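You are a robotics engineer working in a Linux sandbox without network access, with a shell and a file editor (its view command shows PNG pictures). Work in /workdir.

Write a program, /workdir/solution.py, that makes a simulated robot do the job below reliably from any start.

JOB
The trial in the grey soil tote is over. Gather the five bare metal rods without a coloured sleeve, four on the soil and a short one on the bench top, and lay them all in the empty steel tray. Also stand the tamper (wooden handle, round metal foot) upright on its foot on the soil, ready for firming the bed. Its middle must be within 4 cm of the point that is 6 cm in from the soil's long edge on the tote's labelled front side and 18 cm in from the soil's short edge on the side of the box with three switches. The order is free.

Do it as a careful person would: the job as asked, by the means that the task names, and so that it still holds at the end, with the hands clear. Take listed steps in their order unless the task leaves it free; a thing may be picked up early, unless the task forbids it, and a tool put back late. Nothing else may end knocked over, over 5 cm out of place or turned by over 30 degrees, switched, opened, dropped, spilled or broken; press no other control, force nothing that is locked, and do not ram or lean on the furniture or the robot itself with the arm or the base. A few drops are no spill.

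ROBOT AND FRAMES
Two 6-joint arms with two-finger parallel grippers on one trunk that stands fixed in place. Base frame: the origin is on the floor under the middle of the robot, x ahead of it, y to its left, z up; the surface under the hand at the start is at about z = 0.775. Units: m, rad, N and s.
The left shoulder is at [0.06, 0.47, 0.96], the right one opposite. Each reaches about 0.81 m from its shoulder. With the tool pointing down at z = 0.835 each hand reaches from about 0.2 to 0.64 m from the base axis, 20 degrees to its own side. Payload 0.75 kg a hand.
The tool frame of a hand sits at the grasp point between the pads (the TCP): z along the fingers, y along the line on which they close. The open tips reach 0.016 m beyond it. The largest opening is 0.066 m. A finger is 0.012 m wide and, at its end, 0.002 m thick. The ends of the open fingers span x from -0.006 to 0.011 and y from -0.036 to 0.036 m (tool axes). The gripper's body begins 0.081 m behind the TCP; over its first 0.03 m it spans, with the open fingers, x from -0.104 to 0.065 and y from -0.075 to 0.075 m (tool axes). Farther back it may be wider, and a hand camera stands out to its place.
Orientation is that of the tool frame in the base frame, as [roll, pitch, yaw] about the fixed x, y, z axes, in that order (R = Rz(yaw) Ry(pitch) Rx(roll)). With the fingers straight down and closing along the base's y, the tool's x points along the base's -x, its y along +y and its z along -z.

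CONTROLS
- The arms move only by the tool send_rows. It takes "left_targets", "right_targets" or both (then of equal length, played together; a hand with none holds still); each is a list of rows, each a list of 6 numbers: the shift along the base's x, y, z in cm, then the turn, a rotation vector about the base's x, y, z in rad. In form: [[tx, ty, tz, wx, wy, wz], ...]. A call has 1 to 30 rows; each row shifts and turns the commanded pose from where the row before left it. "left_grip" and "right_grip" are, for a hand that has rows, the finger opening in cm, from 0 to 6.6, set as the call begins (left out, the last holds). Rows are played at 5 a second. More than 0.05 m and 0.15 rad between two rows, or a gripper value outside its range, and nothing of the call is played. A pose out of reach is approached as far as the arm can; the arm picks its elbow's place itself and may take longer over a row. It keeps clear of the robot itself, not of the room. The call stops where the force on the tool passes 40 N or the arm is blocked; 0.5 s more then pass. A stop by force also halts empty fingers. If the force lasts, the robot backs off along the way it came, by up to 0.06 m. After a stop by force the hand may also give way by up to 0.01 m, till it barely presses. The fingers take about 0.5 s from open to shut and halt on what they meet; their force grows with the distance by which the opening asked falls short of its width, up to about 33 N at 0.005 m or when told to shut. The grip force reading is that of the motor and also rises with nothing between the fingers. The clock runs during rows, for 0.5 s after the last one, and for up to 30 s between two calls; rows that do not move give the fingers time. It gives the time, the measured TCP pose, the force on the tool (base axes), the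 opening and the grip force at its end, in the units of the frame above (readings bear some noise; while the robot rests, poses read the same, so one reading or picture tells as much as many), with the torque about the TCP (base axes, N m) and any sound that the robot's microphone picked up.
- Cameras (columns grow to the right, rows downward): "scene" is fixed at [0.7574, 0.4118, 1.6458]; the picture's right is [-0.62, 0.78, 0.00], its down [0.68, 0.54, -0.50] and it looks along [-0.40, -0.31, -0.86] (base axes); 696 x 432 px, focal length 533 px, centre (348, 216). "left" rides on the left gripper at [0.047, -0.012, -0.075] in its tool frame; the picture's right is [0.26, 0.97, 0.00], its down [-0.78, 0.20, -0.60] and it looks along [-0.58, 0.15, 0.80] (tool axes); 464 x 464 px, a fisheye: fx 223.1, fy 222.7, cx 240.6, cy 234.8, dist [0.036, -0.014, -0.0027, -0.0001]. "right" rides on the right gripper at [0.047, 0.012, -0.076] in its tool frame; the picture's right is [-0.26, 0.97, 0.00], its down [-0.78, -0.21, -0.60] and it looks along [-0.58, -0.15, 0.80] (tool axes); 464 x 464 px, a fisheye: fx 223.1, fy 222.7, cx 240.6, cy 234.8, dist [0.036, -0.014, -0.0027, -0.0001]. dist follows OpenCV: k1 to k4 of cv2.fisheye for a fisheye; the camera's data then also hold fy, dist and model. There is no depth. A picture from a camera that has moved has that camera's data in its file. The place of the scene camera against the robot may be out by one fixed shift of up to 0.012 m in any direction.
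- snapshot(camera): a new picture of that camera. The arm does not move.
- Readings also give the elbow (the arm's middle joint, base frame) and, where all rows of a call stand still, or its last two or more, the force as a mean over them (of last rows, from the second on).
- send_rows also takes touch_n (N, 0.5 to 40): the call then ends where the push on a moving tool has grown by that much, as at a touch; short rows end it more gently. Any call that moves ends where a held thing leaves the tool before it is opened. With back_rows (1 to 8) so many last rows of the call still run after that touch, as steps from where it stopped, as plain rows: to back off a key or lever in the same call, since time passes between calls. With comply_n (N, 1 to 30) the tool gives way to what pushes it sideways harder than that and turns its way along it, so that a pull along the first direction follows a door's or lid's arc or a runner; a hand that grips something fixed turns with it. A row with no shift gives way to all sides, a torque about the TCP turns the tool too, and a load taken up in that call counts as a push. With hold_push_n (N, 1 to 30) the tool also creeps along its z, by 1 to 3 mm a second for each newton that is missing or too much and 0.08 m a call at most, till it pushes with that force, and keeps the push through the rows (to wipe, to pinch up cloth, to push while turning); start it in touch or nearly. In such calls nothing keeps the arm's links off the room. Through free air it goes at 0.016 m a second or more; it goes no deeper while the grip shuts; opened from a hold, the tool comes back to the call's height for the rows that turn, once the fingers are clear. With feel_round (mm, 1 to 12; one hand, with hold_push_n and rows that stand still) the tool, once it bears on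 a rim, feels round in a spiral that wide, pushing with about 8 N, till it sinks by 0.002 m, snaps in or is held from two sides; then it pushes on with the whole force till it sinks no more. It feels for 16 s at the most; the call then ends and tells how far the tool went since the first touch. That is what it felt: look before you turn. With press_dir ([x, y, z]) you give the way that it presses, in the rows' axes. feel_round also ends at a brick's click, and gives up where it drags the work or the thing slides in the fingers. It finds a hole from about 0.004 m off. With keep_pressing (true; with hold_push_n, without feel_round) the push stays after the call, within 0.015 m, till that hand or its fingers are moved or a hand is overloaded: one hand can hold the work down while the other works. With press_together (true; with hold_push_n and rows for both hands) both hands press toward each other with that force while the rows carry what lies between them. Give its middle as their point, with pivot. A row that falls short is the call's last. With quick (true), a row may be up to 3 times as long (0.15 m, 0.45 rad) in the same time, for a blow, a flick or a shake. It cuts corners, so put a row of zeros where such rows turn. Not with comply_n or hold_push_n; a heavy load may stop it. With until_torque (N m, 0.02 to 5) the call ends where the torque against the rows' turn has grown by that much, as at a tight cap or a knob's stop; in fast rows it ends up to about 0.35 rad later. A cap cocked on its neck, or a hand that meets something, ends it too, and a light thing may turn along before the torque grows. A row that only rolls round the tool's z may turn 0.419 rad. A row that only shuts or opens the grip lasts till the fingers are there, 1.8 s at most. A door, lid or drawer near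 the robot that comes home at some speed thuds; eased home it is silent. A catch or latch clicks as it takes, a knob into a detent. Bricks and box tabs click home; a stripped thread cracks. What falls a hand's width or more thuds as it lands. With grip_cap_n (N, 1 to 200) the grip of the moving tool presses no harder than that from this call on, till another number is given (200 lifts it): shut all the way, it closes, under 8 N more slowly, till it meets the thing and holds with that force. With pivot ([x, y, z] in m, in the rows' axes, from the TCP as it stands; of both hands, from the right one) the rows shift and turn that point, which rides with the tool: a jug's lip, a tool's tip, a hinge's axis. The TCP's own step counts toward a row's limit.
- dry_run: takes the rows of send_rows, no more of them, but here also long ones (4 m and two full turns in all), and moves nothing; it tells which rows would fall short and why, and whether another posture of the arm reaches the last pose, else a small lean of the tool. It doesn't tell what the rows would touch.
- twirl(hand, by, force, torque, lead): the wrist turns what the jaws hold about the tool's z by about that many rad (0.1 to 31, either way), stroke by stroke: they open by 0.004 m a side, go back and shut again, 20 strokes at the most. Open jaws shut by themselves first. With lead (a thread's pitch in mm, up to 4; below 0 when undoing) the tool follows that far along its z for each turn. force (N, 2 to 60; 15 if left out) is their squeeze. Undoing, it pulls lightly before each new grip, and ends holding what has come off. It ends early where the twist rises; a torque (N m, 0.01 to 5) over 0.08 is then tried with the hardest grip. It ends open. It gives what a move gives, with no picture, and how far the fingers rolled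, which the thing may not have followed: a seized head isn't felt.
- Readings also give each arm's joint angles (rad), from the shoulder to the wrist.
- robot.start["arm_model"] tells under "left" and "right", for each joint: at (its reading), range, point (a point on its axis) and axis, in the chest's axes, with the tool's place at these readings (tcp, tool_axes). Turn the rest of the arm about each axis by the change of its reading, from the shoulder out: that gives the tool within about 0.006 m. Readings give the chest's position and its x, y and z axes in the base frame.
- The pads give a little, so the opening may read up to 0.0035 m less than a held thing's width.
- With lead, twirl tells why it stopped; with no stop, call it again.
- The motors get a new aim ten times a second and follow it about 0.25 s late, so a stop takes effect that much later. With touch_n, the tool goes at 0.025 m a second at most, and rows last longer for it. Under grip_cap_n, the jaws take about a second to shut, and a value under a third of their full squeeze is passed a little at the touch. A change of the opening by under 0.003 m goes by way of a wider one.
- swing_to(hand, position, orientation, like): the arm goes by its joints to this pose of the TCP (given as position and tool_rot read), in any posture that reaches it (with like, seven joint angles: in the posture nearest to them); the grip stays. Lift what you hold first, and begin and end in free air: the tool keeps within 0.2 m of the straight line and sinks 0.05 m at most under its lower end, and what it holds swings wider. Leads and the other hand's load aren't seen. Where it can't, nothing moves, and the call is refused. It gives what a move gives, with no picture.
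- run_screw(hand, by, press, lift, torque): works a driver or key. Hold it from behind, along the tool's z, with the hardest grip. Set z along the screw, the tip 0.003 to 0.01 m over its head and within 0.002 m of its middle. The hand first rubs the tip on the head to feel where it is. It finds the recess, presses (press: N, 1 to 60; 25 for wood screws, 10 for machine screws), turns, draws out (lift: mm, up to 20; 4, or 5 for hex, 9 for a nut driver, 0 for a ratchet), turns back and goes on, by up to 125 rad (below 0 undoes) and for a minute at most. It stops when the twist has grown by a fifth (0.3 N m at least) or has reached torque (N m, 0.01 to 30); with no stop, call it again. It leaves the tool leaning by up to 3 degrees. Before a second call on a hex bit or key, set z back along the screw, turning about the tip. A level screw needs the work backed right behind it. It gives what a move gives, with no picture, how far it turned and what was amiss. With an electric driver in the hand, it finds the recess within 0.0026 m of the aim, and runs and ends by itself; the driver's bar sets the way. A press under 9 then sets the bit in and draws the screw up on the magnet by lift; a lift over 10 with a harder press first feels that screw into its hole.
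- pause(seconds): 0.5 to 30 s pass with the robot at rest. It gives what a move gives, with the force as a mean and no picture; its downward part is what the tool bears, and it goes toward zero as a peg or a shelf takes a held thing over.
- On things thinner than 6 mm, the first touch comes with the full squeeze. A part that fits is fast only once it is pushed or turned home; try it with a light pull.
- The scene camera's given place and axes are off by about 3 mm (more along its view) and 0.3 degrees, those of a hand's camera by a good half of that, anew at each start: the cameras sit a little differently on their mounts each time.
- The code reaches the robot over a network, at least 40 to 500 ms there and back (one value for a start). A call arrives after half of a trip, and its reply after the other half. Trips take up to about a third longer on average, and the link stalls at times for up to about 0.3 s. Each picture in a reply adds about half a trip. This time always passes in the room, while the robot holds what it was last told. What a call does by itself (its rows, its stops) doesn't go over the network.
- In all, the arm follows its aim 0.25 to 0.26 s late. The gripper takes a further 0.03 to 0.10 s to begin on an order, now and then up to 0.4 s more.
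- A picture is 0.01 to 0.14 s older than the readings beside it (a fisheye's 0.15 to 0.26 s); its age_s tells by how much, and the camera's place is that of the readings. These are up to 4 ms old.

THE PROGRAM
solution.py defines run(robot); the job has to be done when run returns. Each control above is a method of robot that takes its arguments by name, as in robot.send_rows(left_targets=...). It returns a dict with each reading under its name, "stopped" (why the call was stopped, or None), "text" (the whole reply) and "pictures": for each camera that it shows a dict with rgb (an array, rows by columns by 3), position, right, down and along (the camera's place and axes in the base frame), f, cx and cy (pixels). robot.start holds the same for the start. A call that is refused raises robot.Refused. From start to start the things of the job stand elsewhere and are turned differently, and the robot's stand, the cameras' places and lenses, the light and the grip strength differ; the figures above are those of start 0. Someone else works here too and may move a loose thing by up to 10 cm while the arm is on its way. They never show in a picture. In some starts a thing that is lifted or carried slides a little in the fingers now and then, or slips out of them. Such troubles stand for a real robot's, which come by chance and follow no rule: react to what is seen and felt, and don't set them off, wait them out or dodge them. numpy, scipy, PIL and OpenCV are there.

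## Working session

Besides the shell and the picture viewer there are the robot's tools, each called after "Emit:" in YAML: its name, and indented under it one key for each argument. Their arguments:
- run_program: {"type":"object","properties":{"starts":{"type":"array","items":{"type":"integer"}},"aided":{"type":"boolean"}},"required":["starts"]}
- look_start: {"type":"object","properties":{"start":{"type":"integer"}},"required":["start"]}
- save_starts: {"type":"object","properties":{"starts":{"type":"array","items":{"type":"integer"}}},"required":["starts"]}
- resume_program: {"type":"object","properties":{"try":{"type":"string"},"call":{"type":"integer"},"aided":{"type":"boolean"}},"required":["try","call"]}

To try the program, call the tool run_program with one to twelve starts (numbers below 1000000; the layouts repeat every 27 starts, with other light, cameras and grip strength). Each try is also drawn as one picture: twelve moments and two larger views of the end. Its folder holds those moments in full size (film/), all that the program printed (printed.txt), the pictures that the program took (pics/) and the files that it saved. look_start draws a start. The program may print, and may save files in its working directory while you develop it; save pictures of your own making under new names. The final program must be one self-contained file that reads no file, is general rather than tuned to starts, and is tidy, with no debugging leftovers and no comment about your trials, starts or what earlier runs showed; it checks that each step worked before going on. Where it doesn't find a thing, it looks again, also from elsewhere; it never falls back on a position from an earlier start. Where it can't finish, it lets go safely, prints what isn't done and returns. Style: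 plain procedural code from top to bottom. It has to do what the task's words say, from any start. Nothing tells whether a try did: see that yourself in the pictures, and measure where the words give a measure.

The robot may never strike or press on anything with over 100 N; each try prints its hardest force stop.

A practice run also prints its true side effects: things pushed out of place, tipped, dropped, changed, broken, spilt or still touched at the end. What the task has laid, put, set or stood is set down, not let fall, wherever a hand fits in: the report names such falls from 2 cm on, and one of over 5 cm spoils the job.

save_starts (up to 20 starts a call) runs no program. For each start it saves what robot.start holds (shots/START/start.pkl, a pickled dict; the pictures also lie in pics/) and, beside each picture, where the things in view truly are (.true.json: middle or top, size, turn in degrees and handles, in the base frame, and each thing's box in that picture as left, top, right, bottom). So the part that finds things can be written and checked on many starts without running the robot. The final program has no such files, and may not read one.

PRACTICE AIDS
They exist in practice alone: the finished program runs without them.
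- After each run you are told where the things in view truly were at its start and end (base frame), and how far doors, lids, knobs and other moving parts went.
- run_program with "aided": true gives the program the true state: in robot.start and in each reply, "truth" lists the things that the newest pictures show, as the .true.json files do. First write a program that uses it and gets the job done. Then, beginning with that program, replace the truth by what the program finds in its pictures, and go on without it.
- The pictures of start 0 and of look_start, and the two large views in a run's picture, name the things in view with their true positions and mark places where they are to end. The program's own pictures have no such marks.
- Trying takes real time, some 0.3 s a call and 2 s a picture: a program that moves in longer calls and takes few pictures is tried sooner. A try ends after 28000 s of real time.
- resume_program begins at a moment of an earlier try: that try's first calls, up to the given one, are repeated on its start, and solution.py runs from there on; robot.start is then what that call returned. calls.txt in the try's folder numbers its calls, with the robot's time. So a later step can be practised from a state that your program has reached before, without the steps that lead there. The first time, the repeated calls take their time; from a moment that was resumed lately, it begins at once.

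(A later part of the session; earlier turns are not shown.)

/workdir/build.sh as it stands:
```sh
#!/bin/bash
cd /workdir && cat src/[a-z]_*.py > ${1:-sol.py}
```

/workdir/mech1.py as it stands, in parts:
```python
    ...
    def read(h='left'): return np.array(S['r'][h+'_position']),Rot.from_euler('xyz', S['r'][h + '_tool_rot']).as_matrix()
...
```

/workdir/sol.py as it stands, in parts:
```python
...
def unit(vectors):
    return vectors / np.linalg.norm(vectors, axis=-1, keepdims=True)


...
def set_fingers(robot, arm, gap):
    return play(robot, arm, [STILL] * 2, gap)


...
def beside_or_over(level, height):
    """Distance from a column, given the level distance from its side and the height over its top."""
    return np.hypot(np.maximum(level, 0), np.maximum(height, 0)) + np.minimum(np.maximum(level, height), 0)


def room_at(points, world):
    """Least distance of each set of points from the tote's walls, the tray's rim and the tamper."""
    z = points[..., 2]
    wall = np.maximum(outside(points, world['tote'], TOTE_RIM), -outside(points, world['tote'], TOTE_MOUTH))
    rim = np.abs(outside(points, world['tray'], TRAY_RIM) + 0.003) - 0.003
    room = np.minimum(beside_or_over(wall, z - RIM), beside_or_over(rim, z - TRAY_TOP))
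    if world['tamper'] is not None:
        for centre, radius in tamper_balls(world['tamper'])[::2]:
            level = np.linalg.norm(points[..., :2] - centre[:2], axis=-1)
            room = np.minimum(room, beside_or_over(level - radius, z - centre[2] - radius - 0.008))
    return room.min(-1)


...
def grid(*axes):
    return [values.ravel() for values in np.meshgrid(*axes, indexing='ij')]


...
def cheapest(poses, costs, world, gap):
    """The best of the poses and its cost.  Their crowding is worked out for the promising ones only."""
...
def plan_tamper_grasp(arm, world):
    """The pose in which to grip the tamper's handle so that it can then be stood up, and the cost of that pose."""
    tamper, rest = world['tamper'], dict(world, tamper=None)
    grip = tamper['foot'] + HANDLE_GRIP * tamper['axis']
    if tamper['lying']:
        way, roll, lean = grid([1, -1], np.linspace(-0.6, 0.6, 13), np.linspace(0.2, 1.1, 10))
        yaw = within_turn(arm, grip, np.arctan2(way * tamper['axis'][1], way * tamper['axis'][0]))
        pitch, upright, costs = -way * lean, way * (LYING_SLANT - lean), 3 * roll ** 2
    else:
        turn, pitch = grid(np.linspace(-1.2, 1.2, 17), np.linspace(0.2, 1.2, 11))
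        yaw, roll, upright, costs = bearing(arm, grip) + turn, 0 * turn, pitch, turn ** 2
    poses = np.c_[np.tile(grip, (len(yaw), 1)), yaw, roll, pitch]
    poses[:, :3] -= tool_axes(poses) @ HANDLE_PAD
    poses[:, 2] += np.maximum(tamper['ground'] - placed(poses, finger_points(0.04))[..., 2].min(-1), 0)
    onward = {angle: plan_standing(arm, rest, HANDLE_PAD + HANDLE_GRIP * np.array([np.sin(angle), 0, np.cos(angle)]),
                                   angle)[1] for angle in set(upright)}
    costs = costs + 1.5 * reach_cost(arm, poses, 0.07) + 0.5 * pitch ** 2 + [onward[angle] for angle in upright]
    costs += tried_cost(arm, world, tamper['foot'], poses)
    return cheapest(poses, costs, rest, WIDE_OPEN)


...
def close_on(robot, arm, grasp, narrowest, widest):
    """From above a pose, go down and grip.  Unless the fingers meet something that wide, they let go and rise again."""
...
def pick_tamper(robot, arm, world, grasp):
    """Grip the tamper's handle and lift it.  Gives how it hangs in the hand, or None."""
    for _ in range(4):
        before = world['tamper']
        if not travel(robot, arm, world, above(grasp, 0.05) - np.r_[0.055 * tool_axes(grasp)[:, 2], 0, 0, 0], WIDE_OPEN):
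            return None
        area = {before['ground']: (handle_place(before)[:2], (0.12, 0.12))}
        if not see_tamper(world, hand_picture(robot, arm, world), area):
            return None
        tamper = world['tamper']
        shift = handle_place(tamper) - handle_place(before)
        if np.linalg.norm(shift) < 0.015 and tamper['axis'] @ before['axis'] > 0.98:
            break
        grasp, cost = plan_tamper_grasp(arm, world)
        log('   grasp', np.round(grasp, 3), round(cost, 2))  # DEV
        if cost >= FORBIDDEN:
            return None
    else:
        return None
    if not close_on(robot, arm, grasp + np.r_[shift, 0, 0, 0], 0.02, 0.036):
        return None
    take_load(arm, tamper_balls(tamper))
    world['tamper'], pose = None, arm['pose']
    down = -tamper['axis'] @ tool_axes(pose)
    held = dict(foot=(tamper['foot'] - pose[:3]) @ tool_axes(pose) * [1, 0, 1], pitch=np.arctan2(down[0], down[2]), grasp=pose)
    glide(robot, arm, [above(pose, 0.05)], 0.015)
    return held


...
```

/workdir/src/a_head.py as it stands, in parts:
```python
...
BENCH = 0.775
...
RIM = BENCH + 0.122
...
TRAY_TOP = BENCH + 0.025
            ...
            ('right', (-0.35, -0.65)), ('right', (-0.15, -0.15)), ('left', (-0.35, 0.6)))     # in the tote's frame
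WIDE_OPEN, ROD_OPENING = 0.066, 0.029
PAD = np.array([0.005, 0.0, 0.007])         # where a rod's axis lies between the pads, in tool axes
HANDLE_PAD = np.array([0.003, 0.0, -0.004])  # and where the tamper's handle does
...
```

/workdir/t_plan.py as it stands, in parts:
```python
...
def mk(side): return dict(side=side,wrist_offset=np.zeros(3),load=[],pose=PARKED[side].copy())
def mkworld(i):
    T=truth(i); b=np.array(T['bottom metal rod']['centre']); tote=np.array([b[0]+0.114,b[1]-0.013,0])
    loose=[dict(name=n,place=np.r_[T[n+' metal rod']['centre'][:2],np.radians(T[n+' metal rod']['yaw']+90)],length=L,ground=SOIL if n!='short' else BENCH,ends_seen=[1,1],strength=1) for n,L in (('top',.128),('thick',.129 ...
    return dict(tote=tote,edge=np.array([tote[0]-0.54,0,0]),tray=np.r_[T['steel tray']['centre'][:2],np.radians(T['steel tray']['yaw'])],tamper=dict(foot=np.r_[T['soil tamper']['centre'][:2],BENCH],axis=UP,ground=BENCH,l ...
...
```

```bash
cd /workdir && cp sol.py solution.py && cut -c1-520 runs/016_start16/log.txt | head -70
```

```text
right [ 0.233 -0.258  0.897 -1.705 -0.518 -0.181]
[ 0.213 -0.239  0.797 -1.7   -0.5   -0.2  ] L0.301 {'stopped': None, 'text': "right hand would fall short: row 2 (row 2: the arm would meet the robot's body; short by 0.025 m and 0.0 rad; no clear posture reaches the last pose from here; it does with the tool turned by [0.052, 0.244, 0.052] rad about the base axes)", 'right hand would fall short': "row 2 (row 2: the arm would meet the robot's body; short by 0.025 m and 0.0 rad; no clear posture reaches the last pose from here; it does with the tool turned by [0.052
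[ 0.213 -0.239  0.797 -1.7    0.    -0.2  ] L0.244 {'stopped': None, 'text': "right hand would fall short: row 2 (row 2: the arm would meet the robot's body; short by 0.046 m and 0.0 rad; no clear posture reaches the last pose from here)", 'right hand would fall short': "row 2 (row 2: the arm would meet the robot's body; short by 0.046 m and 0.0 rad; no clear posture reaches the last pose from here)", 'truth': [{'name': 'top metal rod', 'centre': [0.375, 0.376, 0.789], 'size': [0.023, 0.023, 0.128], 'yaw': -93.0, '
[ 0.213 -0.239  0.797 -1.7    0.3   -0.2  ] L0.220 {'stopped': None, 'text': 'right hand would fall short: row 2 (row 2: joint 6 at its end (1 is at the shoulder); short by 0.089 m and 0.017 rad; no clear posture reaches the last pose from here)', 'right hand would fall short': 'row 2 (row 2: joint 6 at its end (1 is at the shoulder); short by 0.089 m and 0.017 rad; no clear posture reaches the last pose from here)', 'truth': [{'name': 'top metal rod', 'centre': [0.375, 0.376, 0.789], 'size': [0.023, 0.023, 0.128],
[ 0.213 -0.239  0.797  0.     0.     0.   ] L0.280 {'stopped': None, 'text': 'every row is in reach', 'every row is in reach': '', 'truth': [{'name': 'top metal rod', 'centre': [0.375, 0.376, 0.789], 'size': [0.023, 0.023, 0.128], 'yaw': -93.0, 'tilt': 88, 'foot_top_z': [0.772, 0.807]}, {'name': 'steel tray', 'top': [0.37, 0.253, 0.778], 'size': [0.28, 0.18], 'yaw': -90.0}, {'name': 'thick metal rod', 'centre': [0.368, 0.325, 0.791], 'size': [0.025, 0.025, 0.129], 'yaw': -93.0, 'tilt': 88, 'foot_top_z': [0.774, 0.8
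[ 0.213 -0.239  0.797  0.     0.    -0.5  ] L0.340 {'stopped': None, 'text': 'every row is in reach', 'every row is in reach': '', 'truth': [{'name': 'top metal rod', 'centre': [0.375, 0.376, 0.789], 'size': [0.023, 0.023, 0.128], 'yaw': -93.0, 'tilt': 88, 'foot_top_z': [0.772, 0.807]}, {'name': 'steel tray', 'top': [0.37, 0.253, 0.778], 'size': [0.28, 0.18], 'yaw': -90.0}, {'name': 'thick metal rod', 'centre': [0.368, 0.325, 0.791], 'size': [0.025, 0.025, 0.129], 'yaw': -93.0, 'tilt': 88, 'foot_top_z': [0.774, 0.8
[ 0.213 -0.239  0.797  1.5    0.     0.   ] L0.280 {'stopped': None, 'text': 'right hand would fall short: row 1, 2 (row 1: joint 6 at its end (1 is at the shoulder); short by 0.03 m and 2.042 rad; no clear posture reaches the last pose from here)', 'right hand would fall short': 'row 1, 2 (row 1: joint 6 at its end (1 is at the shoulder); short by 0.03 m and 2.042 rad; no clear posture reaches the last pose from here)', 'truth': [{'name': 'top metal rod', 'centre': [0.375, 0.376, 0.789], 'size': [0.023, 0.023, 0.1
[ 0.2   -0.35   0.785  0.     0.     0.   ] L0.186 {'stopped': None, 'text': 'every row is in reach', 'every row is in reach': '', 'truth': [{'name': 'top metal rod', 'centre': [0.375, 0.376, 0.789], 'size': [0.023, 0.023, 0.128], 'yaw': -93.0, 'tilt': 88, 'foot_top_z': [0.772, 0.807]}, {'name': 'steel tray', 'top': [0.37, 0.253, 0.778], 'size': [0.28, 0.18], 'yaw': -90.0}, {'name': 'thick metal rod', 'centre': [0.368, 0.325, 0.791], 'size': [0.025, 0.025, 0.129], 'yaw': -93.0, 'tilt': 88, 'foot_top_z': [0.774, 0.8
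[ 0.2   -0.35   0.785  1.57   0.     0.   ] L0.186 {'stopped': None, 'text': 'right hand would fall short: row 1, 2 (row 1: joint 6 at its end (1 is at the shoulder); short by 0.065 m and 1.885 rad; no clear posture reaches the last pose from here)', 'right hand would fall short': 'row 1, 2 (row 1: joint 6 at its end (1 is at the shoulder); short by 0.065 m and 1.885 rad; no clear posture reaches the last pose from here)', 'truth': [{'name': 'top metal rod', 'centre': [0.375, 0.376, 0.789], 'size': [0.023, 0.023, 0
[ 0.2   -0.35   0.785 -1.57   0.     0.   ] L0.186 {'stopped': None, 'text': "right hand would fall short: row 2 (row 2: the arm would meet the robot's body; short by 0.068 m and 0.0 rad; no clear posture reaches the last pose from here)", 'right hand would fall short': "row 2 (row 2: the arm would meet the robot's body; short by 0.068 m and 0.0 rad; no clear posture reaches the last pose from here)", 'truth': [{'name': 'top metal rod', 'centre': [0.375, 0.376, 0.789], 'size': [0.023, 0.023, 0.128], 'yaw': -93.0, '
[ 0.2   -0.24   0.785  0.     0.     0.   ] L0.270 {'stopped': None, 'text': 'every row is in reach', 'every row is in reach': '', 'truth': [{'name': 'top metal rod', 'centre': [0.375, 0.376, 0.789], 'size': [0.023, 0.023, 0.128], 'yaw': -93.0, 'tilt': 88, 'foot_top_z': [0.772, 0.807]}, {'name': 'steel tray', 'top': [0.37, 0.253, 0.778], 'size': [0.28, 0.18], 'yaw': -90.0}, {'name': 'thick metal rod', 'centre': [0.368, 0.325, 0.791], 'size': [0.025, 0.025, 0.129], 'yaw': -93.0, 'tilt': 88, 'foot_top_z': [0.774, 0.8
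[ 0.2   -0.24   0.785  1.57   0.     0.   ] L0.270 {'stopped': None, 'text': 'right hand would fall short: row 1, 2 (row 1: joint 6 at its end (1 is at the shoulder); short by 0.034 m and 1.972 rad; no clear posture reaches the last pose from here)', 'right hand would fall short': 'row 1, 2 (row 1: joint 6 at its end (1 is at the shoulder); short by 0.034 m and 1.972 rad; no clear posture reaches the last pose from here)', 'truth': [{'name': 'top metal rod', 'centre': [0.375, 0.376, 0.789], 'size': [0.023, 0.023, 0
[ 0.2   -0.24   0.785 -1.57   0.     0.   ] L0.270 {'stopped': None, 'text': "right hand would fall short: row 2 (row 2: the arm would meet the robot's body; short by 0.068 m and 0.0 rad; no clear posture reaches the last pose from here)", 'right hand would fall short': "row 2 (row 2: the arm would meet the robot's body; short by 0.068 m and 0.0 rad; no clear posture reaches the last pose from here)", 'truth': [{'name': 'top metal rod', 'centre': [0.375, 0.376, 0.789], 'size': [0.023, 0.023, 0.128], 'yaw': -93.0, '
[ 0.2   -0.1    0.785  0.     0.     0.   ] L0.396 {'stopped': None, 'text': 'every row is in reach', 'every row is in reach': '', 'truth': [{'name': 'top metal rod', 'centre': [0.375, 0.376, 0.789], 'size': [0.023, 0.023, 0.128], 'yaw': -93.0, 'tilt': 88, 'foot_top_z': [0.772, 0.807]}, {'name': 'steel tray', 'top': [0.37, 0.253, 0.778], 'size': [0.28, 0.18], 'yaw': -90.0}, {'name': 'thick metal rod', 'centre': [0.368, 0.325, 0.791], 'size': [0.025, 0.025, 0.129], 'yaw': -93.0, 'tilt': 88, 'foot_top_z': [0.774, 0.8
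[ 0.2   -0.1    0.785  1.57   0.     0.   ] L0.396 {'stopped': None, 'text': 'right hand would fall short: row 1, 2 (row 1: joint 6 at its end (1 is at the shoulder); short by 0.115 m and 2.059 rad; no clear posture reaches the last pose from here)', 'right hand would fall short': 'row 1, 2 (row 1: joint 6 at its end (1 is at the shoulder); short by 0.115 m and 2.059 rad; no clear posture reaches the last pose from here)', 'truth': [{'name': 'top metal rod', 'centre': [0.375, 0.376, 0.789], 'size': [0.023, 0.023, 0
[ 0.2   -0.1    0.785 -1.57   0.     0.   ] L0.396 {'stopped': None, 'text': "right hand would fall short: row 2 (row 2: the arm would meet the robot's body; short by 0.068 m and 0.0 rad; no clear posture reaches the last pose from here)", 'right hand would fall short': "row 2 (row 2: the arm would meet the robot's body; short by 0.068 m and 0.0 rad; no clear posture reaches the last pose from here)", 'truth': [{'name': 'top metal rod', 'centre': [0.375, 0.376, 0.789], 'size': [0.023, 0.023, 0.128], 'yaw': -93.0, '
[0.2   0.    0.785 0.    0.    0.   ] L0.491 {'stopped': None, 'text': 'every row is in reach', 'every row is in reach': '', 'truth': [{'name': 'top metal rod', 'centre': [0.375, 0.376, 0.789], 'size': [0.023, 0.023, 0.128], 'yaw': -93.0, 'tilt': 88, 'foot_top_z': [0.772, 0.807]}, {'name': 'steel tray', 'top': [0.37, 0.253, 0.778], 'size': [0.28, 0.18], 'yaw': -90.0}, {'name': 'thick metal rod', 'centre': [0.368, 0.325, 0.791], 'size': [0.025, 0.025, 0.129], 'yaw': -93.0, 'tilt': 88, 'foot_top_z': [0.774, 0.808]}, 
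[0.2   0.    0.785 1.57  0.    0.   ] L0.491 {'stopped': None, 'text': 'right hand would fall short: row 1, 2 (row 1: joint 6 at its end (1 is at the shoulder); short by 0.188 m and 2.129 rad; no clear posture reaches the last pose from here)', 'right hand would fall short': 'row 1, 2 (row 1: joint 6 at its end (1 is at the shoulder); short by 0.188 m and 2.129 rad; no clear posture reaches the last pose from here)', 'truth': [{'name': 'top metal rod', 'centre': [0.375, 0.376, 0.789], 'size': [0.023, 0.023, 0.128],
[ 0.2    0.     0.785 -1.57   0.     0.   ] L0.491 {'stopped': None, 'text': "right hand would fall short: row 2 (row 2: the arm would meet the robot's body; short by 0.066 m and 0.0 rad; no clear posture reaches the last pose from here)", 'right hand would fall short': "row 2 (row 2: the arm would meet the robot's body; short by 0.066 m and 0.0 rad; no clear posture reaches the last pose from here)", 'truth': [{'name': 'top metal rod', 'centre': [0.375, 0.376, 0.789], 'size': [0.023, 0.023, 0.128], 'yaw': -93.0, '
[ 0.23  -0.35   0.785  0.     0.     0.   ] L0.210 {'stopped': None, 'text': 'every row is in reach', 'every row is in reach': '', 'truth': [{'name': 'top metal rod', 'centre': [0.375, 0.376, 0.789], 'size': [0.023, 0.023, 0.128], 'yaw': -93.0, 'tilt': 88, 'foot_top_z': [0.772, 0.807]}, {'name': 'steel tray', 'top': [0.37, 0.253, 0.778], 'size': [0.28, 0.18], 'yaw': -90.0}, {'name': 'thick metal rod', 'centre': [0.368, 0.325, 0.791], 'size': [0.025, 0.025, 0.129], 'yaw': -93.0, 'tilt': 88, 'foot_top_z': [0.774, 0.8
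[ 0.23  -0.35   0.785  1.57   0.     0.   ] L0.210 {'stopped': None, 'text': 'right hand would fall short: row 1, 2 (row 1: joint 6 at its end (1 is at the shoulder); short by 0.061 m and 1.868 rad; no clear posture reaches the last pose from here; it does with the tool turned by [-0.192, 0.192, 0.0] rad about the base axes)', 'right hand would fall short': 'row 1, 2 (row 1: joint 6 at its end (1 is at the shoulder); short by 0.061 m and 1.868 rad; no clear posture reaches the last pose from here; it does with the 
[ 0.23  -0.35   0.785 -1.57   0.     0.   ] L0.210 {'stopped': None, 'text': "right hand would fall short: row 2 (row 2: the arm would meet the robot's body; short by 0.018 m and 0.0 rad; no clear posture reaches the last pose from here; it does with the tool turned by [0.0, 0.262, 0.0] rad about the base axes)", 'right hand would fall short': "row 2 (row 2: the arm would meet the robot's body; short by 0.018 m and 0.0 rad; no clear posture reaches the last pose from here; it does with the tool turned by [0.0, 0.26
[ 0.23  -0.24   0.785  0.     0.     0.   ] L0.287 {'stopped': None, 'text': 'every row is in reach', 'every row is in reach': '', 'truth': [{'name': 'top metal rod', 'centre': [0.375, 0.376, 0.789], 'size': [0.023, 0.023, 0.128], 'yaw': -93.0, 'tilt': 88, 'foot_top_z': [0.772, 0.807]}, {'name': 'steel tray', 'top': [0.37, 0.253, 0.778], 'size': [0.28, 0.18], 'yaw': -90.0}, {'name': 'thick metal rod', 'centre': [0.368, 0.325, 0.791], 'size': [0.025, 0.025, 0.129], 'yaw': -93.0, 'tilt': 88, 'foot_top_z': [0.774, 0.8
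[ 0.23  -0.24   0.785  1.57   0.     0.   ] L0.287 {'stopped': None, 'text': 'right hand would fall short: row 1, 2 (row 1: joint 6 at its end (1 is at the shoulder); short by 0.026 m and 1.972 rad; no clear posture reaches the last pose from here; it does with the tool turned by [-0.192, 0.192, 0.0] rad about the base axes)', 'right hand would fall short': 'row 1, 2 (row 1: joint 6 at its end (1 is at the shoulder); short by 0.026 m and 1.972 rad; no clear posture reaches the last pose from here; it does with the 
[ 0.23  -0.24   0.785 -1.57   0.     0.   ] L0.287 {'stopped': None, 'text': "right hand would fall short: row 2 (row 2: the arm would meet the robot's body; short by 0.018 m and 0.0 rad; no clear posture reaches the last pose from here; it does with the tool turned by [0.0, 0.262, 0.0] rad about the base axes)", 'right hand would fall short': "row 2 (row 2: the arm would meet the robot's body; short by 0.018 m and 0.0 rad; no clear posture reaches the last pose from here; it does with the tool turned by [0.0, 0.26
[ 0.23  -0.1    0.785  0.     0.     0.   ] L0.408 {'stopped': None, 'text': 'every row is in reach', 'every row is in reach': '', 'truth': [{'name': 'top metal rod', 'centre': [0.375, 0.376, 0.789], 'size': [0.023, 0.023, 0.128], 'yaw': -93.0, 'tilt': 88, 'foot_top_z': [0.772, 0.807]}, {'name': 'steel tray', 'top': [0.37, 0.253, 0.778], 'size': [0.28, 0.18], 'yaw': -90.0}, {'name': 'thick metal rod', 'centre': [0.368, 0.325, 0.791], 'size': [0.025, 0.025, 0.129], 'yaw': -93.0, 'tilt': 88, 'foot_top_z': [0.774, 0.8
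[ 0.23  -0.1    0.785  1.57   0.     0.   ] L0.408 {'stopped': None, 'text': 'right hand would fall short: row 1, 2 (row 1: joint 6 at its end (1 is at the shoulder); short by 0.113 m and 2.059 rad; no clear posture reaches the last pose from here; it does with the tool turned by [-0.192, 0.192, 0.0] rad about the base axes)', 'right hand would fall short': 'row 1, 2 (row 1: joint 6 at its end (1 is at the shoulder); short by 0.113 m and 2.059 rad; no clear posture reaches the last pose from here; it does with the 
[ 0.23  -0.1    0.785 -1.57   0.     0.   ] L0.408 {'stopped': None, 'text': "right hand would fall short: row 2 (row 2: the arm would meet the robot's body; short by 0.018 m and 0.0 rad; no clear posture reaches the last pose from here; it does with the tool turned by [0.0, 0.262, 0.0] rad about the base axes)", 'right hand would fall short': "row 2 (row 2: the arm would meet the robot's body; short by 0.018 m and 0.0 rad; no clear posture reaches the last pose from here; it does with the tool turned by [0.0, 0.26
[0.23  0.    0.785 0.    0.    0.   ] L0.500 {'stopped': None, 'text': 'every row is in reach', 'every row is in reach': '', 'truth': [{'name': 'top metal rod', 'centre': [0.375, 0.376, 0.789], 'size': [0.023, 0.023, 0.128], 'yaw': -93.0, 'tilt': 88, 'foot_top_z': [0.772, 0.807]}, {'name': 'steel tray', 'top': [0.37, 0.253, 0.778], 'size': [0.28, 0.18], 'yaw': -90.0}, {'name': 'thick metal rod', 'centre': [0.368, 0.325, 0.791], 'size': [0.025, 0.025, 0.129], 'yaw': -93.0, 'tilt': 88, 'foot_top_z': [0.774, 0.808]}, 
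[0.23  0.    0.785 1.57  0.    0.   ] L0.500 {'stopped': None, 'text': 'right hand would fall short: row 1, 2 (row 1: joint 6 at its end (1 is at the shoulder); short by 0.186 m and 2.112 rad; no clear posture reaches the last pose from here; it does with the tool turned by [-0.192, 0.192, 0.0] rad about the base axes)', 'right hand would fall short': 'row 1, 2 (row 1: joint 6 at its end (1 is at the shoulder); short by 0.186 m and 2.112 rad; no clear posture reaches the last pose from here; it does with the tool t
< truncated lines 31-41 >
... [0.37, 0.253, 0.778], 'size': [0.28, 0.18], 'yaw': -90.0}, {'name': 'thick metal rod', 'centre': [0.368, 0.325, 0.791], 'size': [0.025, 0.025, 0.129], 'yaw': -93.0, 'tilt': 88, 'foot_top_z': [0.774, 0.808]}, 
[0.26  0.    0.785 1.57  0.    0.   ] L0.511 {'stopped': None, 'text': 'right hand would fall short: row 1, 2 (row 1: joint 6 at its end (1 is at the shoulder); short by 0.186 m and 2.112 rad; another posture of the arm reaches the last pose)', 'right hand would fall short': 'row 1, 2 (row 1: joint 6 at its end (1 is at the shoulder); short by 0.186 m and 2.112 rad; another posture of the arm reaches the last pose)', 'truth': [{'name': 'top metal rod', 'centre': [0.375, 0.376, 0.789], 'size': [0.023, 0.023, 0.128],
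[ 0.26   0.     0.785 -1.57   0.     0.   ] L0.511 {'stopped': None, 'text': 'every row is in reach', 'every row is in reach': '', 'truth': [{'name': 'top metal rod', 'centre': [0.375, 0.376, 0.789], 'size': [0.023, 0.023, 0.128], 'yaw': -93.0, 'tilt': 88, 'foot_top_z': [0.772, 0.807]}, {'name': 'steel tray', 'top': [0.37, 0.253, 0.778], 'size': [0.28, 0.18], 'yaw': -90.0}, {'name': 'thick metal rod', 'centre': [0.368, 0.325, 0.791], 'size': [0.025, 0.025, 0.129], 'yaw': -93.0, 'tilt': 88, 'foot_top_z': [0.774, 0.8
[ 0.3   -0.35   0.785  0.     0.     0.   ] L0.269 {'stopped': None, 'text': 'every row is in reach', 'every row is in reach': '', 'truth': [{'name': 'top metal rod', 'centre': [0.375, 0.376, 0.789], 'size': [0.023, 0.023, 0.128], 'yaw': -93.0, 'tilt': 88, 'foot_top_z': [0.772, 0.807]}, {'name': 'steel tray', 'top': [0.37, 0.253, 0.778], 'size': [0.28, 0.18], 'yaw': -90.0}, {'name': 'thick metal rod', 'centre': [0.368, 0.325, 0.791], 'size': [0.025, 0.025, 0.129], 'yaw': -93.0, 'tilt': 88, 'foot_top_z': [0.774, 0.8
[ 0.3   -0.35   0.785  1.57   0.     0.   ] L0.269 {'stopped': None, 'text': 'right hand would fall short: row 1, 2 (row 1: joint 6 at its end (1 is at the shoulder); short by 0.072 m and 1.833 rad; another posture of the arm reaches the last pose)', 'right hand would fall short': 'row 1, 2 (row 1: joint 6 at its end (1 is at the shoulder); short by 0.072 m and 1.833 rad; another posture of the arm reaches the last pose)', 'truth': [{'name': 'top metal rod', 'centre': [0.375, 0.376, 0.789], 'size': [0.023, 0.023, 0
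[ 0.3   -0.35   0.785 -1.57   0.     0.   ] L0.269 {'stopped': None, 'text': 'every row is in reach', 'every row is in reach': '', 'truth': [{'name': 'top metal rod', 'centre': [0.375, 0.376, 0.789], 'size': [0.023, 0.023, 0.128], 'yaw': -93.0, 'tilt': 88, 'foot_top_z': [0.772, 0.807]}, {'name': 'steel tray', 'top': [0.37, 0.253, 0.778], 'size': [0.28, 0.18], 'yaw': -90.0}, {'name': 'thick metal rod', 'centre': [0.368, 0.325, 0.791], 'size': [0.025, 0.025, 0.129], 'yaw': -93.0, 'tilt': 88, 'foot_top_z': [0.774, 0.8
[ 0.3   -0.24   0.785  0.     0.     0.   ] L0.333 {'stopped': None, 'text': 'every row is in reach', 'every row is in reach': '', 'truth': [{'name': 'top metal rod', 'centre': [0.375, 0.376, 0.789], 'size': [0.023, 0.023, 0.128], 'yaw': -93.0, 'tilt': 88, 'foot_top_z': [0.772, 0.807]}, {'name': 'steel tray', 'top': [0.37, 0.253, 0.778], 'size': [0.28, 0.18], 'yaw': -90.0}, {'name': 'thick metal rod', 'centre': [0.368, 0.325, 0.791], 'size': [0.025, 0.025, 0.129], 'yaw': -93.0, 'tilt': 88, 'foot_top_z': [0.774, 0.8
[ 0.3   -0.24   0.785  1.57   0.     0.   ] L0.333 {'stopped': None, 'text': 'right hand would fall short: row 1, 2 (row 1: joint 6 at its end (1 is at the shoulder); short by 0.05 m and 1.937 rad; another posture of the arm reaches the last pose)', 'right hand would fall short': 'row 1, 2 (row 1: joint 6 at its end (1 is at the shoulder); short by 0.05 m and 1.937 rad; another posture of the arm reaches the last pose)', 'truth': [{'name': 'top metal rod', 'centre': [0.375, 0.376, 0.789], 'size': [0.023, 0.023, 0.1
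[ 0.3   -0.24   0.785 -1.57   0.     0.   ] L0.333 {'stopped': None, 'text': 'every row is in reach', 'every row is in reach': '', 'truth': [{'name': 'top metal rod', 'centre': [0.375, 0.376, 0.789], 'size': [0.023, 0.023, 0.128], 'yaw': -93.0, 'tilt': 88, 'foot_top_z': [0.772, 0.807]}, {'name': 'steel tray', 'top': [0.37, 0.253, 0.778], 'size': [0.28, 0.18], 'yaw': -90.0}, {'name': 'thick metal rod', 'centre': [0.368, 0.325, 0.791], 'size': [0.025, 0.025, 0.129], 'yaw': -93.0, 'tilt': 88, 'foot_top_z': [0.774, 0.8
[ 0.3   -0.1    0.785  0.     0.     0.   ] L0.442 {'stopped': None, 'text': 'every row is in reach', 'every row is in reach': '', 'truth': [{'name': 'top metal rod', 'centre': [0.375, 0.376, 0.789], 'size': [0.023, 0.023, 0.128], 'yaw': -93.0, 'tilt': 88, 'foot_top_z': [0.772, 0.807]}, {'name': 'steel tray', 'top': [0.37, 0.253, 0.778], 'size': [0.28, 0.18], 'yaw': -90.0}, {'name': 'thick metal rod', 'centre': [0.368, 0.325, 0.791], 'size': [0.025, 0.025, 0.129], 'yaw': -93.0, 'tilt': 88, 'foot_top_z': [0.774, 0.8
[ 0.3   -0.1    0.785  1.57   0.     0.   ] L0.442 {'stopped': None, 'text': 'right hand would fall short: row 1, 2 (row 1: joint 6 at its end (1 is at the shoulder); short by 0.121 m and 2.025 rad; another posture of the arm reaches the last pose)', 'right hand would fall short': 'row 1, 2 (row 1: joint 6 at its end (1 is at the shoulder); short by 0.121 m and 2.025 rad; another posture of the arm reaches the last pose)', 'truth': [{'name': 'top metal rod', 'centre': [0.375, 0.376, 0.789], 'size': [0.023, 0.023, 0
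[ 0.3   -0.1    0.785 -1.57   0.     0.   ] L0.442 {'stopped': None, 'text': 'every row is in reach', 'every row is in reach': '', 'truth': [{'name': 'top metal rod', 'centre': [0.375, 0.376, 0.789], 'size': [0.023, 0.023, 0.128], 'yaw': -93.0, 'tilt': 88, 'foot_top_z': [0.772, 0.807]}, {'name': 'steel tray', 'top': [0.37, 0.253, 0.778], 'size': [0.28, 0.18], 'yaw': -90.0}, {'name': 'thick metal rod', 'centre': [0.368, 0.325, 0.791], 'size': [0.025, 0.025, 0.129], 'yaw': -93.0, 'tilt': 88, 'foot_top_z': [0.774, 0.8
[0.3   0.    0.785 0.    0.    0.   ] L0.528 {'stopped': None, 'text': 'every row is in reach', 'every row is in reach': '', 'truth': [{'name': 'top metal rod', 'centre': [0.375, 0.376, 0.789], 'size': [0.023, 0.023, 0.128], 'yaw': -93.0, 'tilt': 88, 'foot_top_z': [0.772, 0.807]}, {'name': 'steel tray', 'top': [0.37, 0.253, 0.778], 'size': [0.28, 0.18], 'yaw': -90.0}, {'name': 'thick metal rod', 'centre': [0.368, 0.325, 0.791], 'size': [0.025, 0.025, 0.129], 'yaw': -93.0, 'tilt': 88, 'foot_top_z': [0.774, 0.808]}, 
[0.3   0.    0.785 1.57  0.    0.   ] L0.528 {'stopped': None, 'text': 'right hand would fall short: row 1, 2 (row 1: joint 6 at its end (1 is at the shoulder); short by 0.19 m and 2.094 rad; another posture of the arm reaches the last pose)', 'right hand would fall short': 'row 1, 2 (row 1: joint 6 at its end (1 is at the shoulder); short by 0.19 m and 2.094 rad; another posture of the arm reaches the last pose)', 'truth': [{'name': 'top metal rod', 'centre': [0.375, 0.376, 0.789], 'size': [0.023, 0.023, 0.128], '
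[ 0.3    0.     0.785 -1.57   0.     0.   ] L0.528 {'stopped': None, 'text': 'every row is in reach', 'every row is in reach': '', 'truth': [{'name': 'top metal rod', 'centre': [0.375, 0.376, 0.789], 'size': [0.023, 0.023, 0.128], 'yaw': -93.0, 'tilt': 88, 'foot_top_z': [0.772, 0.807]}, {'name': 'steel tray', 'top': [0.37, 0.253, 0.778], 'size': [0.28, 0.18], 'yaw': -90.0}, {'name': 'thick metal rod', 'centre': [0.368, 0.325, 0.791], 'size': [0.025, 0.025, 0.129], 'yaw': -93.0, 'tilt': 88, 'foot_top_z': [0.774, 0.8
left [0.269 0.579 1.083 0.002 0.006 0.025]
[ 0.213  0.239  0.797  1.7    0.5   -0.2  ] L0.301 {'stopped': None, 'text': "left hand would fall short: row 2 (row 2: the arm would meet the robot's body; short by 0.035 m and 0.0 rad; no clear posture reaches the last pose from here; it does with the tool turned by [-0.401, 0.314, 0.122] rad about the base axes)", 'left hand would fall short': "row 2 (row 2: the arm would meet the robot's body; short by 0.035 m and 0.0 rad; no clear posture reaches the last pose from here; it does with the tool turned by [-0.401
[ 0.213  0.239  0.797  1.7   -0.    -0.2  ] L0.244 {'stopped': None, 'text': "left hand would fall short: row 2 (row 2: the arm would meet the robot's body; short by 0.052 m and 0.0 rad; no clear posture reaches the last pose from here)", 'left hand would fall short': "row 2 (row 2: the arm would meet the robot's body; short by 0.052 m and 0.0 rad; no clear posture reaches the last pose from here)", 'truth': [{'name': 'top metal rod', 'centre': [0.375, 0.376, 0.789], 'size': [0.023, 0.023, 0.128], 'yaw': -93.0, 'ti
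[ 0.213  0.239  0.797  1.7   -0.3   -0.2  ] L0.220 {'stopped': None, 'text': 'left hand would fall short: row 2 (row 2: joint 6 at its end (1 is at the shoulder); short by 0.078 m and 0.017 rad; no clear posture reaches the last pose from here)', 'left hand would fall short': 'row 2 (row 2: joint 6 at its end (1 is at the shoulder); short by 0.078 m and 0.017 rad; no clear posture reaches the last pose from here)', 'truth': [{'name': 'top metal rod', 'centre': [0.375, 0.376, 0.789], 'size': [0.023, 0.023, 0.128], '
[ 0.213  0.239  0.797 -0.    -0.     0.   ] L0.280 {'stopped': None, 'text': 'every row is in reach', 'every row is in reach': '', 'truth': [{'name': 'top metal rod', 'centre': [0.375, 0.376, 0.789], 'size': [0.023, 0.023, 0.128], 'yaw': -93.0, 'tilt': 88, 'foot_top_z': [0.772, 0.807]}, {'name': 'steel tray', 'top': [0.37, 0.253, 0.778], 'size': [0.28, 0.18], 'yaw': -90.0}, {'name': 'thick metal rod', 'centre': [0.368, 0.325, 0.791], 'size': [0.025, 0.025, 0.129], 'yaw': -93.0, 'tilt': 88, 'foot_top_z': [0.774, 0.8
[ 0.213  0.239  0.797 -0.    -0.    -0.5  ] L0.340 {'stopped': None, 'text': 'every row is in reach', 'every row is in reach': '', 'truth': [{'name': 'top metal rod', 'centre': [0.375, 0.376, 0.789], 'size': [0.023, 0.023, 0.128], 'yaw': -93.0, 'tilt': 88, 'foot_top_z': [0.772, 0.807]}, {'name': 'steel tray', 'top': [0.37, 0.253, 0.778], 'size': [0.28, 0.18], 'yaw': -90.0}, {'name': 'thick metal rod', 'centre': [0.368, 0.325, 0.791], 'size': [0.025, 0.025, 0.129], 'yaw': -93.0, 'tilt': 88, 'foot_top_z': [0.774, 0.8
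[ 0.213  0.239  0.797 -1.5   -0.     0.   ] L0.280 {'stopped': None, 'text': "left hand would fall short: row 2 (row 2: the arm would meet the robot's body; short by 0.054 m and 0.0 rad; no clear posture reaches the last pose from here)", 'left hand would fall short': "row 2 (row 2: the arm would meet the robot's body; short by 0.054 m and 0.0 rad; no clear posture reaches the last pose from here)", 'truth': [{'name': 'top metal rod', 'centre': [0.375, 0.376, 0.789], 'size': [0.023, 0.023, 0.128], 'yaw': -93.0, 'ti
[ 0.2    0.35   0.785 -0.    -0.     0.   ] L0.186 {'stopped': None, 'text': "left hand would fall short: row 2 (row 2: the arm would meet the robot's body; short by 0.012 m and 0.0 rad; no clear posture reaches the last pose from here; it does with the tool turned by [-0.192, 0.192, 0.0] rad about the base axes)", 'left hand would fall short': "row 2 (row 2: the arm would meet the robot's body; short by 0.012 m and 0.0 rad; no clear posture reaches the last pose from here; it does with the tool turned by [-0.192, 
[ 0.2    0.35   0.785 -1.57  -0.     0.   ] L0.186 {'stopped': None, 'text': "left hand would fall short: row 2 (row 2: the arm would meet the robot's body; short by 0.068 m and 0.0 rad; no clear posture reaches the last pose from here)", 'left hand would fall short': "row 2 (row 2: the arm would meet the robot's body; short by 0.068 m and 0.0 rad; no clear posture reaches the last pose from here)", 'truth': [{'name': 'top metal rod', 'centre': [0.375, 0.376, 0.789], 'size': [0.023, 0.023, 0.128], 'yaw': -93.0, 'ti
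[ 0.2    0.35   0.785  1.57  -0.     0.   ] L0.186 {'stopped': None, 'text': "left hand would fall short: row 2 (row 2: the arm would meet the robot's body; short by 0.066 m and 0.0 rad; no clear posture reaches the last pose from here)", 'left hand would fall short': "row 2 (row 2: the arm would meet the robot's body; short by 0.066 m and 0.0 rad; no clear posture reaches the last pose from here)", 'truth': [{'name': 'top metal rod', 'centre': [0.375, 0.376, 0.789], 'size': [0.023, 0.023, 0.128], 'yaw': -93.0, 'ti
[ 0.2    0.24   0.785 -0.    -0.     0.   ] L0.270 {'stopped': None, 'text': "left hand would fall short: row 2 (row 2: the arm would meet the robot's body; short by 0.012 m and 0.0 rad; no clear posture reaches the last pose from here; it does with the tool turned by [-0.192, 0.192, 0.0] rad about the base axes)", 'left hand would fall short': "row 2 (row 2: the arm would meet the robot's body; short by 0.012 m and 0.0 rad; no clear posture reaches the last pose from here; it does with the tool turned by [-0.192, 
[ 0.2    0.24   0.785 -1.57  -0.     0.   ] L0.270 {'stopped': None, 'text': "left hand would fall short: row 2 (row 2: the arm would meet the robot's body; short by 0.068 m and 0.0 rad; no clear posture reaches the last pose from here)", 'left hand would fall short': "row 2 (row 2: the arm would meet the robot's body; short by 0.068 m and 0.0 rad; no clear posture reaches the last pose from here)", 'truth': [{'name': 'top metal rod', 'centre': [0.375, 0.376, 0.789], 'size': [0.023, 0.023, 0.128], 'yaw': -93.0, 'ti
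[ 0.2    0.24   0.785  1.57  -0.     0.   ] L0.270 {'stopped': None, 'text': "left hand would fall short: row 2 (row 2: the arm would meet the robot's body; short by 0.066 m and 0.0 rad; no clear posture reaches the last pose from here)", 'left hand would fall short': "row 2 (row 2: the arm would meet the robot's body; short by 0.066 m and 0.0 rad; no clear posture reaches the last pose from here)", 'truth': [{'name': 'top metal rod', 'centre': [0.375, 0.376, 0.789], 'size': [0.023, 0.023, 0.128], 'yaw': -93.0, 'ti
[ 0.2    0.1    0.785 -0.    -0.     0.   ] L0.396 {'stopped': None, 'text': "left hand would fall short: row 2 (row 2: the arm would meet the robot's body; short by 0.01 m and 0.0 rad; no clear posture reaches the last pose from here; it does with the tool turned by [-0.192, 0.192, 0.0] rad about the base axes)", 'left hand would fall short': "row 2 (row 2: the arm would meet the robot's body; short by 0.01 m and 0.0 rad; no clear posture reaches the last pose from here; it does with the tool turned by [-0.192, 0.
[ 0.2    0.1    0.785 -1.57  -0.     0.   ] L0.396 {'stopped': None, 'text': "left hand would fall short: row 2 (row 2: the arm would meet the robot's body; short by 0.068 m and 0.0 rad; no clear posture reaches the last pose from here)", 'left hand would fall short': "row 2 (row 2: the arm would meet the robot's body; short by 0.068 m and 0.0 rad; no clear posture reaches the last pose from here)", 'truth': [{'name': 'top metal rod', 'centre': [0.375, 0.376, 0.789], 'size': [0.023, 0.023, 0.128], 'yaw': -93.0, 'ti
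```

```bash
cd /workdir && python - <<'EOF'
import re
def sub(path, old, new, count=1):
    s=open(path).read(); assert s.count(old)>=1, (path, old); open(path,'w').write(s.replace(old,new) if count==0 else s.replace(old,new,count))
sub('src/a_head.py', "WIDE_OPEN, ROD_OPENING = 0.066, 0.029\n", "PLINTH_FRONT, PLINTH_TOP = 0.173, 0.835     # the robot keeps its hands out of this corner, where its own body is\nWIDE_OPEN, HANDLE_OPENING, ROD_OPENING = 0.066, 0.05, 0.029\n")
sub('src/g_plan.py', '''from the tote's walls, the tray's rim and the tamper."""''', '''from the tote's walls, the tray's rim, the tamper and the robot's body."""''')
sub('src/g_plan.py', "    room = np.minimum(beside_or_over(wall, z - RIM), beside_or_over(rim, z - TRAY_TOP))\n",
"""    room = np.minimum.reduce([beside_or_over(wall, z - RIM), beside_or_over(rim, z - TRAY_TOP),
                              beside_or_over(points[..., 0] - PLINTH_FRONT, z - PLINTH_TOP)])
""")
sub('src/g_plan.py', "way, roll, lean = grid([1, -1], np.linspace(-0.6, 0.6, 13), np.linspace(0.2, 1.1, 10))", "way, roll, lean = grid([1, -1], np.linspace(-0.4, 0.4, 9), np.linspace(0.2, 1.1, 10))")
sub('src/g_plan.py', "    return cheapest(poses, costs, rest, WIDE_OPEN)\n", "    return cheapest(poses, costs, rest, HANDLE_OPENING if tamper['lying'] else WIDE_OPEN)\n")
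sub('src/h_job.py', "    if not close_on(robot, arm, grasp + np.r_[shift, 0, 0, 0], 0.02, 0.036):\n        return None\n",
"""    if tamper['lying']:
        set_fingers(robot, arm, HANDLE_OPENING)
    if not close_on(robot, arm, grasp + np.r_[shift, 0, 0, 0], 0.02, 0.036):
        return None
""")
EOF
./build.sh && cp sol.py solution.py && awk '$1>112' runs/011_start14/calls.txt; tail -25 runs/011_start14/printed.txt | cut -c1-200
cat > t_ly.py <<'EOF'
from t_plan import *
w=mkworld(16); w['loose']=[]
for foot,axis in (([.228,-.140,.812],[-0.13,-0.98,-0.16]),([.25,-.140,.812],[-0.13,-0.98,-0.16])):
    w['tamper']=dict(foot=np.array(foot),axis=unit(np.array(axis)),ground=BENCH,lying=True)
    for s in ('left','right'): print(s,plan_tamper_grasp(mk(s),w))
EOF
python t_ly.py
```

```text
113 221.7 s send_rows
114 221.7 s snapshot
115 224.3 s send_rows
116 225.3 s send_rows
117 227.0 s send_rows
118 228.6 s send_rows
119 231.5 s send_rows
120 236.1 s send_rows
121 236.2 s snapshot
122 241.2 s send_rows
123 241.3 s snapshot
124 246.7 s send_rows
   tamper [(array([0.262, 0.255, 0.775]), 0.08)]
  221.7 l n8 [300.3  -6.9 949.3] [-63.2   0.6  30.8] L0.464 F [  6 -12   3] g65.6   
      reg 91 107 [-3.3 -0.1  4.8] [-0.6 -0.  -1. ]
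      look17 off [-1.6 -1.   5.9] twist [-0.6 -1.7  1.6] 
   tamper again [ 0.311 -0.03   0.775] 0.77
  224.3 l n6 [308.9 -30.4 876.8] [-63.8  -0.   31.5] L0.467 F [-10  16   2] g65.6   
  225.3 l n2 [314.3 -33.9 873.1] [-63.2  -0.1  31.7] L0.471 F [-7 13  3] g65.6   
  227.0 l n2 [315.2 -35.9 873.3] [-63.3   0.1  32. ] L0.473 F [-2  3  3] g29.2   
          TRUE soil tamper [ 310.  -36.  843. -110.    0.]
  228.6 l n5 [313.3 -32.3 905.5] [-63.   -0.2  29. ] L0.485 F [ -1   2 -12] g29.2   
          TRUE soil tamper [ 308.  -32.  875. -109.    2.]
  231.5 l n10 [ 318.   -41.  1063.5] [-63.    0.1  30.2] L0.550 F [-2  6 -3] g0.1  stopped in row 10 (left hand): the held thing left the tool; the commanded pose is now the measured one ['heard: thud
          TRUE short metal rod [ 392. -255.  785.  -92.   90.]
          TRUE soil tamper [211. -15. 794. -90. 105.]
The load slipped out of the fingers.
  236.1 l n20 [ 266.1  578.5 1089.3] [ 0.  -0.4  0.8] L0.402 F [-9 -6 -9] g66.2   
          TRUE short metal rod [ 384. -452.  785.  -93.   90.]
   tray [0.392 0.193 0.088] 0.76
   tamper [(array([0.67 , 0.335, 0.848]), 0.04), (array([ 0.235, -0.034,  0.775]), 0.27)]
  241.2 l n15 [ 403.9  159.2 1026.3] [-74.5  -0.3  -5.7] L0.552 F [-17  18  -9] g66.2   
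      reg 129 139 [ 4.   0.  -5.2] [ 0.7 -0.5  0.6]
      look18 off [3.4 0.3 0.5] twist [-1.2 -1.2  0.9] 
   tray [0.39  0.193 0.08 ] 0.84
   tamper [(array([0.267, 0.095, 0.775]), 0.11)]
  246.7 l n15 [ 270.6  577.2 1080.3] [-0.3 -0.1 -0.4] L0.400 F [ -4  -4 -10] g66.2   
left (array([ 0.22, -0.23,  0.8 ,  1.44, -0.4 ,  0.2 ]), inf)
right (array([ 0.21, -0.24,  0.8 , -1.7 , -0.4 , -0.2 ]), np.float64(6.894956464052666))
left (array([ 0.24, -0.23,  0.8 ,  1.44, -0.4 ,  0.2 ]), inf)
right (array([ 0.23, -0.24,  0.8 , -1.7 , -0.4 , -0.2 ]), np.float64(5.941501583738425))
```

Emit:
resume_program:
  try: "015_start16"
  call: 149
  aided: true

```text
start 16: the program ran to its end; ended at 387 s after 56 calls; force stops 0; side effects: tamper tipped; tamper is still touched; tamper was dropped, not set down; soil tamper was let fall 5 cm into its place; picture: runs/017_start16/film.png
truly, at the start (base frame, m): top metal rod middle [0.622, 0.255, 0.856], turned -87.0 degrees; steel tray top [0.371, 0.259, 0.778], turned -90.0 degrees; thick metal rod middle [0.625, 0.201, 0.857], turned -92.0 degrees; long metal rod middle [0.63, 0.14, 0.858], turned -86.0 degrees; bottom metal rod middle [0.626, 0.107, 0.857], turned -91.0 degrees; short metal rod middle [0.394, -0.067, 0.785], turned -90.0 degrees; soil tamper middle [0.245, -0.101, 0.842], turned -175.0 degrees; near soil patch top [0.605, 0.21, 0.848], turned -90.0 degrees; steel tray middle [0.371, 0.259, 0.787], turned -90.0 degrees
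truly, at the end (base frame, m): top metal rod middle [0.375, 0.376, 0.789], turned -93.0 degrees; steel tray top [0.37, 0.253, 0.778], turned -90.0 degrees; thick metal rod middle [0.368, 0.325, 0.791], turned -93.0 degrees; long metal rod middle [0.37, 0.272, 0.791], turned 89.0 degrees; bottom metal rod middle [0.371, 0.214, 0.789], turned 91.0 degrees; short metal rod middle [0.371, 0.179, 0.789], turned 97.0 degrees; soil tamper middle [0.189, -0.176, 0.734], turned 101.0 degrees; near soil patch top [0.605, 0.21, 0.848], turned -90.0 degrees; steel tray middle [0.37, 0.253, 0.787], turned -90.0 degrees
truly, parts that move: high spot switch turns from -18 (shut) to 18 (open) degrees: 18 at the start, 18 to 18 on the way, 18 at the end; light bar switch turns from -18 (shut) to 18 (open) degrees: 18 at the start, 18 to 18 on the way, 18 at the end; low spot switch turns from -18 (shut) to 18 (open) degrees: 18 at the start, 18 to 18 on the way, 18 at the end
Not done: the tamper not stood at its place on the soil.
```

Emit:
resume_program:
  try: "011_start14"
  call: 120
  aided: true

```text
start 14: the program ran to its end; ended at 346 s after 62 calls; force stops 0; side effects: tamper tipped; tamper is still touched; tamper was dropped, not set down; soil tamper was let fall 16 cm into its place; picture: runs/018_start14/film.png
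truly, at the start (base frame, m): top metal rod middle [0.622, 0.256, 0.856], turned -87.0 degrees; steel tray top [0.389, 0.187, 0.778], turned -175.0 degrees; thick metal rod middle [0.625, 0.201, 0.857], turned -92.0 degrees; long metal rod middle [0.63, 0.14, 0.858], turned -86.0 degrees; bottom metal rod middle [0.626, 0.108, 0.857], turned -91.0 degrees; short metal rod middle [0.394, -0.067, 0.785], turned -90.0 degrees; soil tamper middle [0.245, -0.073, 0.842], turned -108.0 degrees; near soil patch top [0.605, 0.21, 0.848], turned -90.0 degrees; steel tray middle [0.389, 0.187, 0.787], turned -175.0 degrees
truly, at the end (base frame, m): top metal rod middle [0.256, 0.175, 0.789], turned 8.0 degrees; steel tray top [0.389, 0.187, 0.778], turned -175.0 degrees; thick metal rod middle [0.325, 0.183, 0.79], turned 30.0 degrees; long metal rod middle [0.382, 0.19, 0.79], turned 4.0 degrees; bottom metal rod middle [0.432, 0.195, 0.789], turned 4.0 degrees; short metal rod middle [0.324, 0.139, 0.805], turned 11.0 degrees; soil tamper middle [0.209, -0.015, 0.794], turned -81.0 degrees; near soil patch top [0.605, 0.21, 0.848], turned -90.0 degrees
truly, parts that move: high spot switch turns from -18 (shut) to 18 (open) degrees: 18 at the start, 18 to 18 on the way, 18 at the end; light bar switch turns from -18 (shut) to 18 (open) degrees: 18 at the start, 18 to 18 on the way, 18 at the end
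Not done: the tamper not stood at its place on the soil.
```

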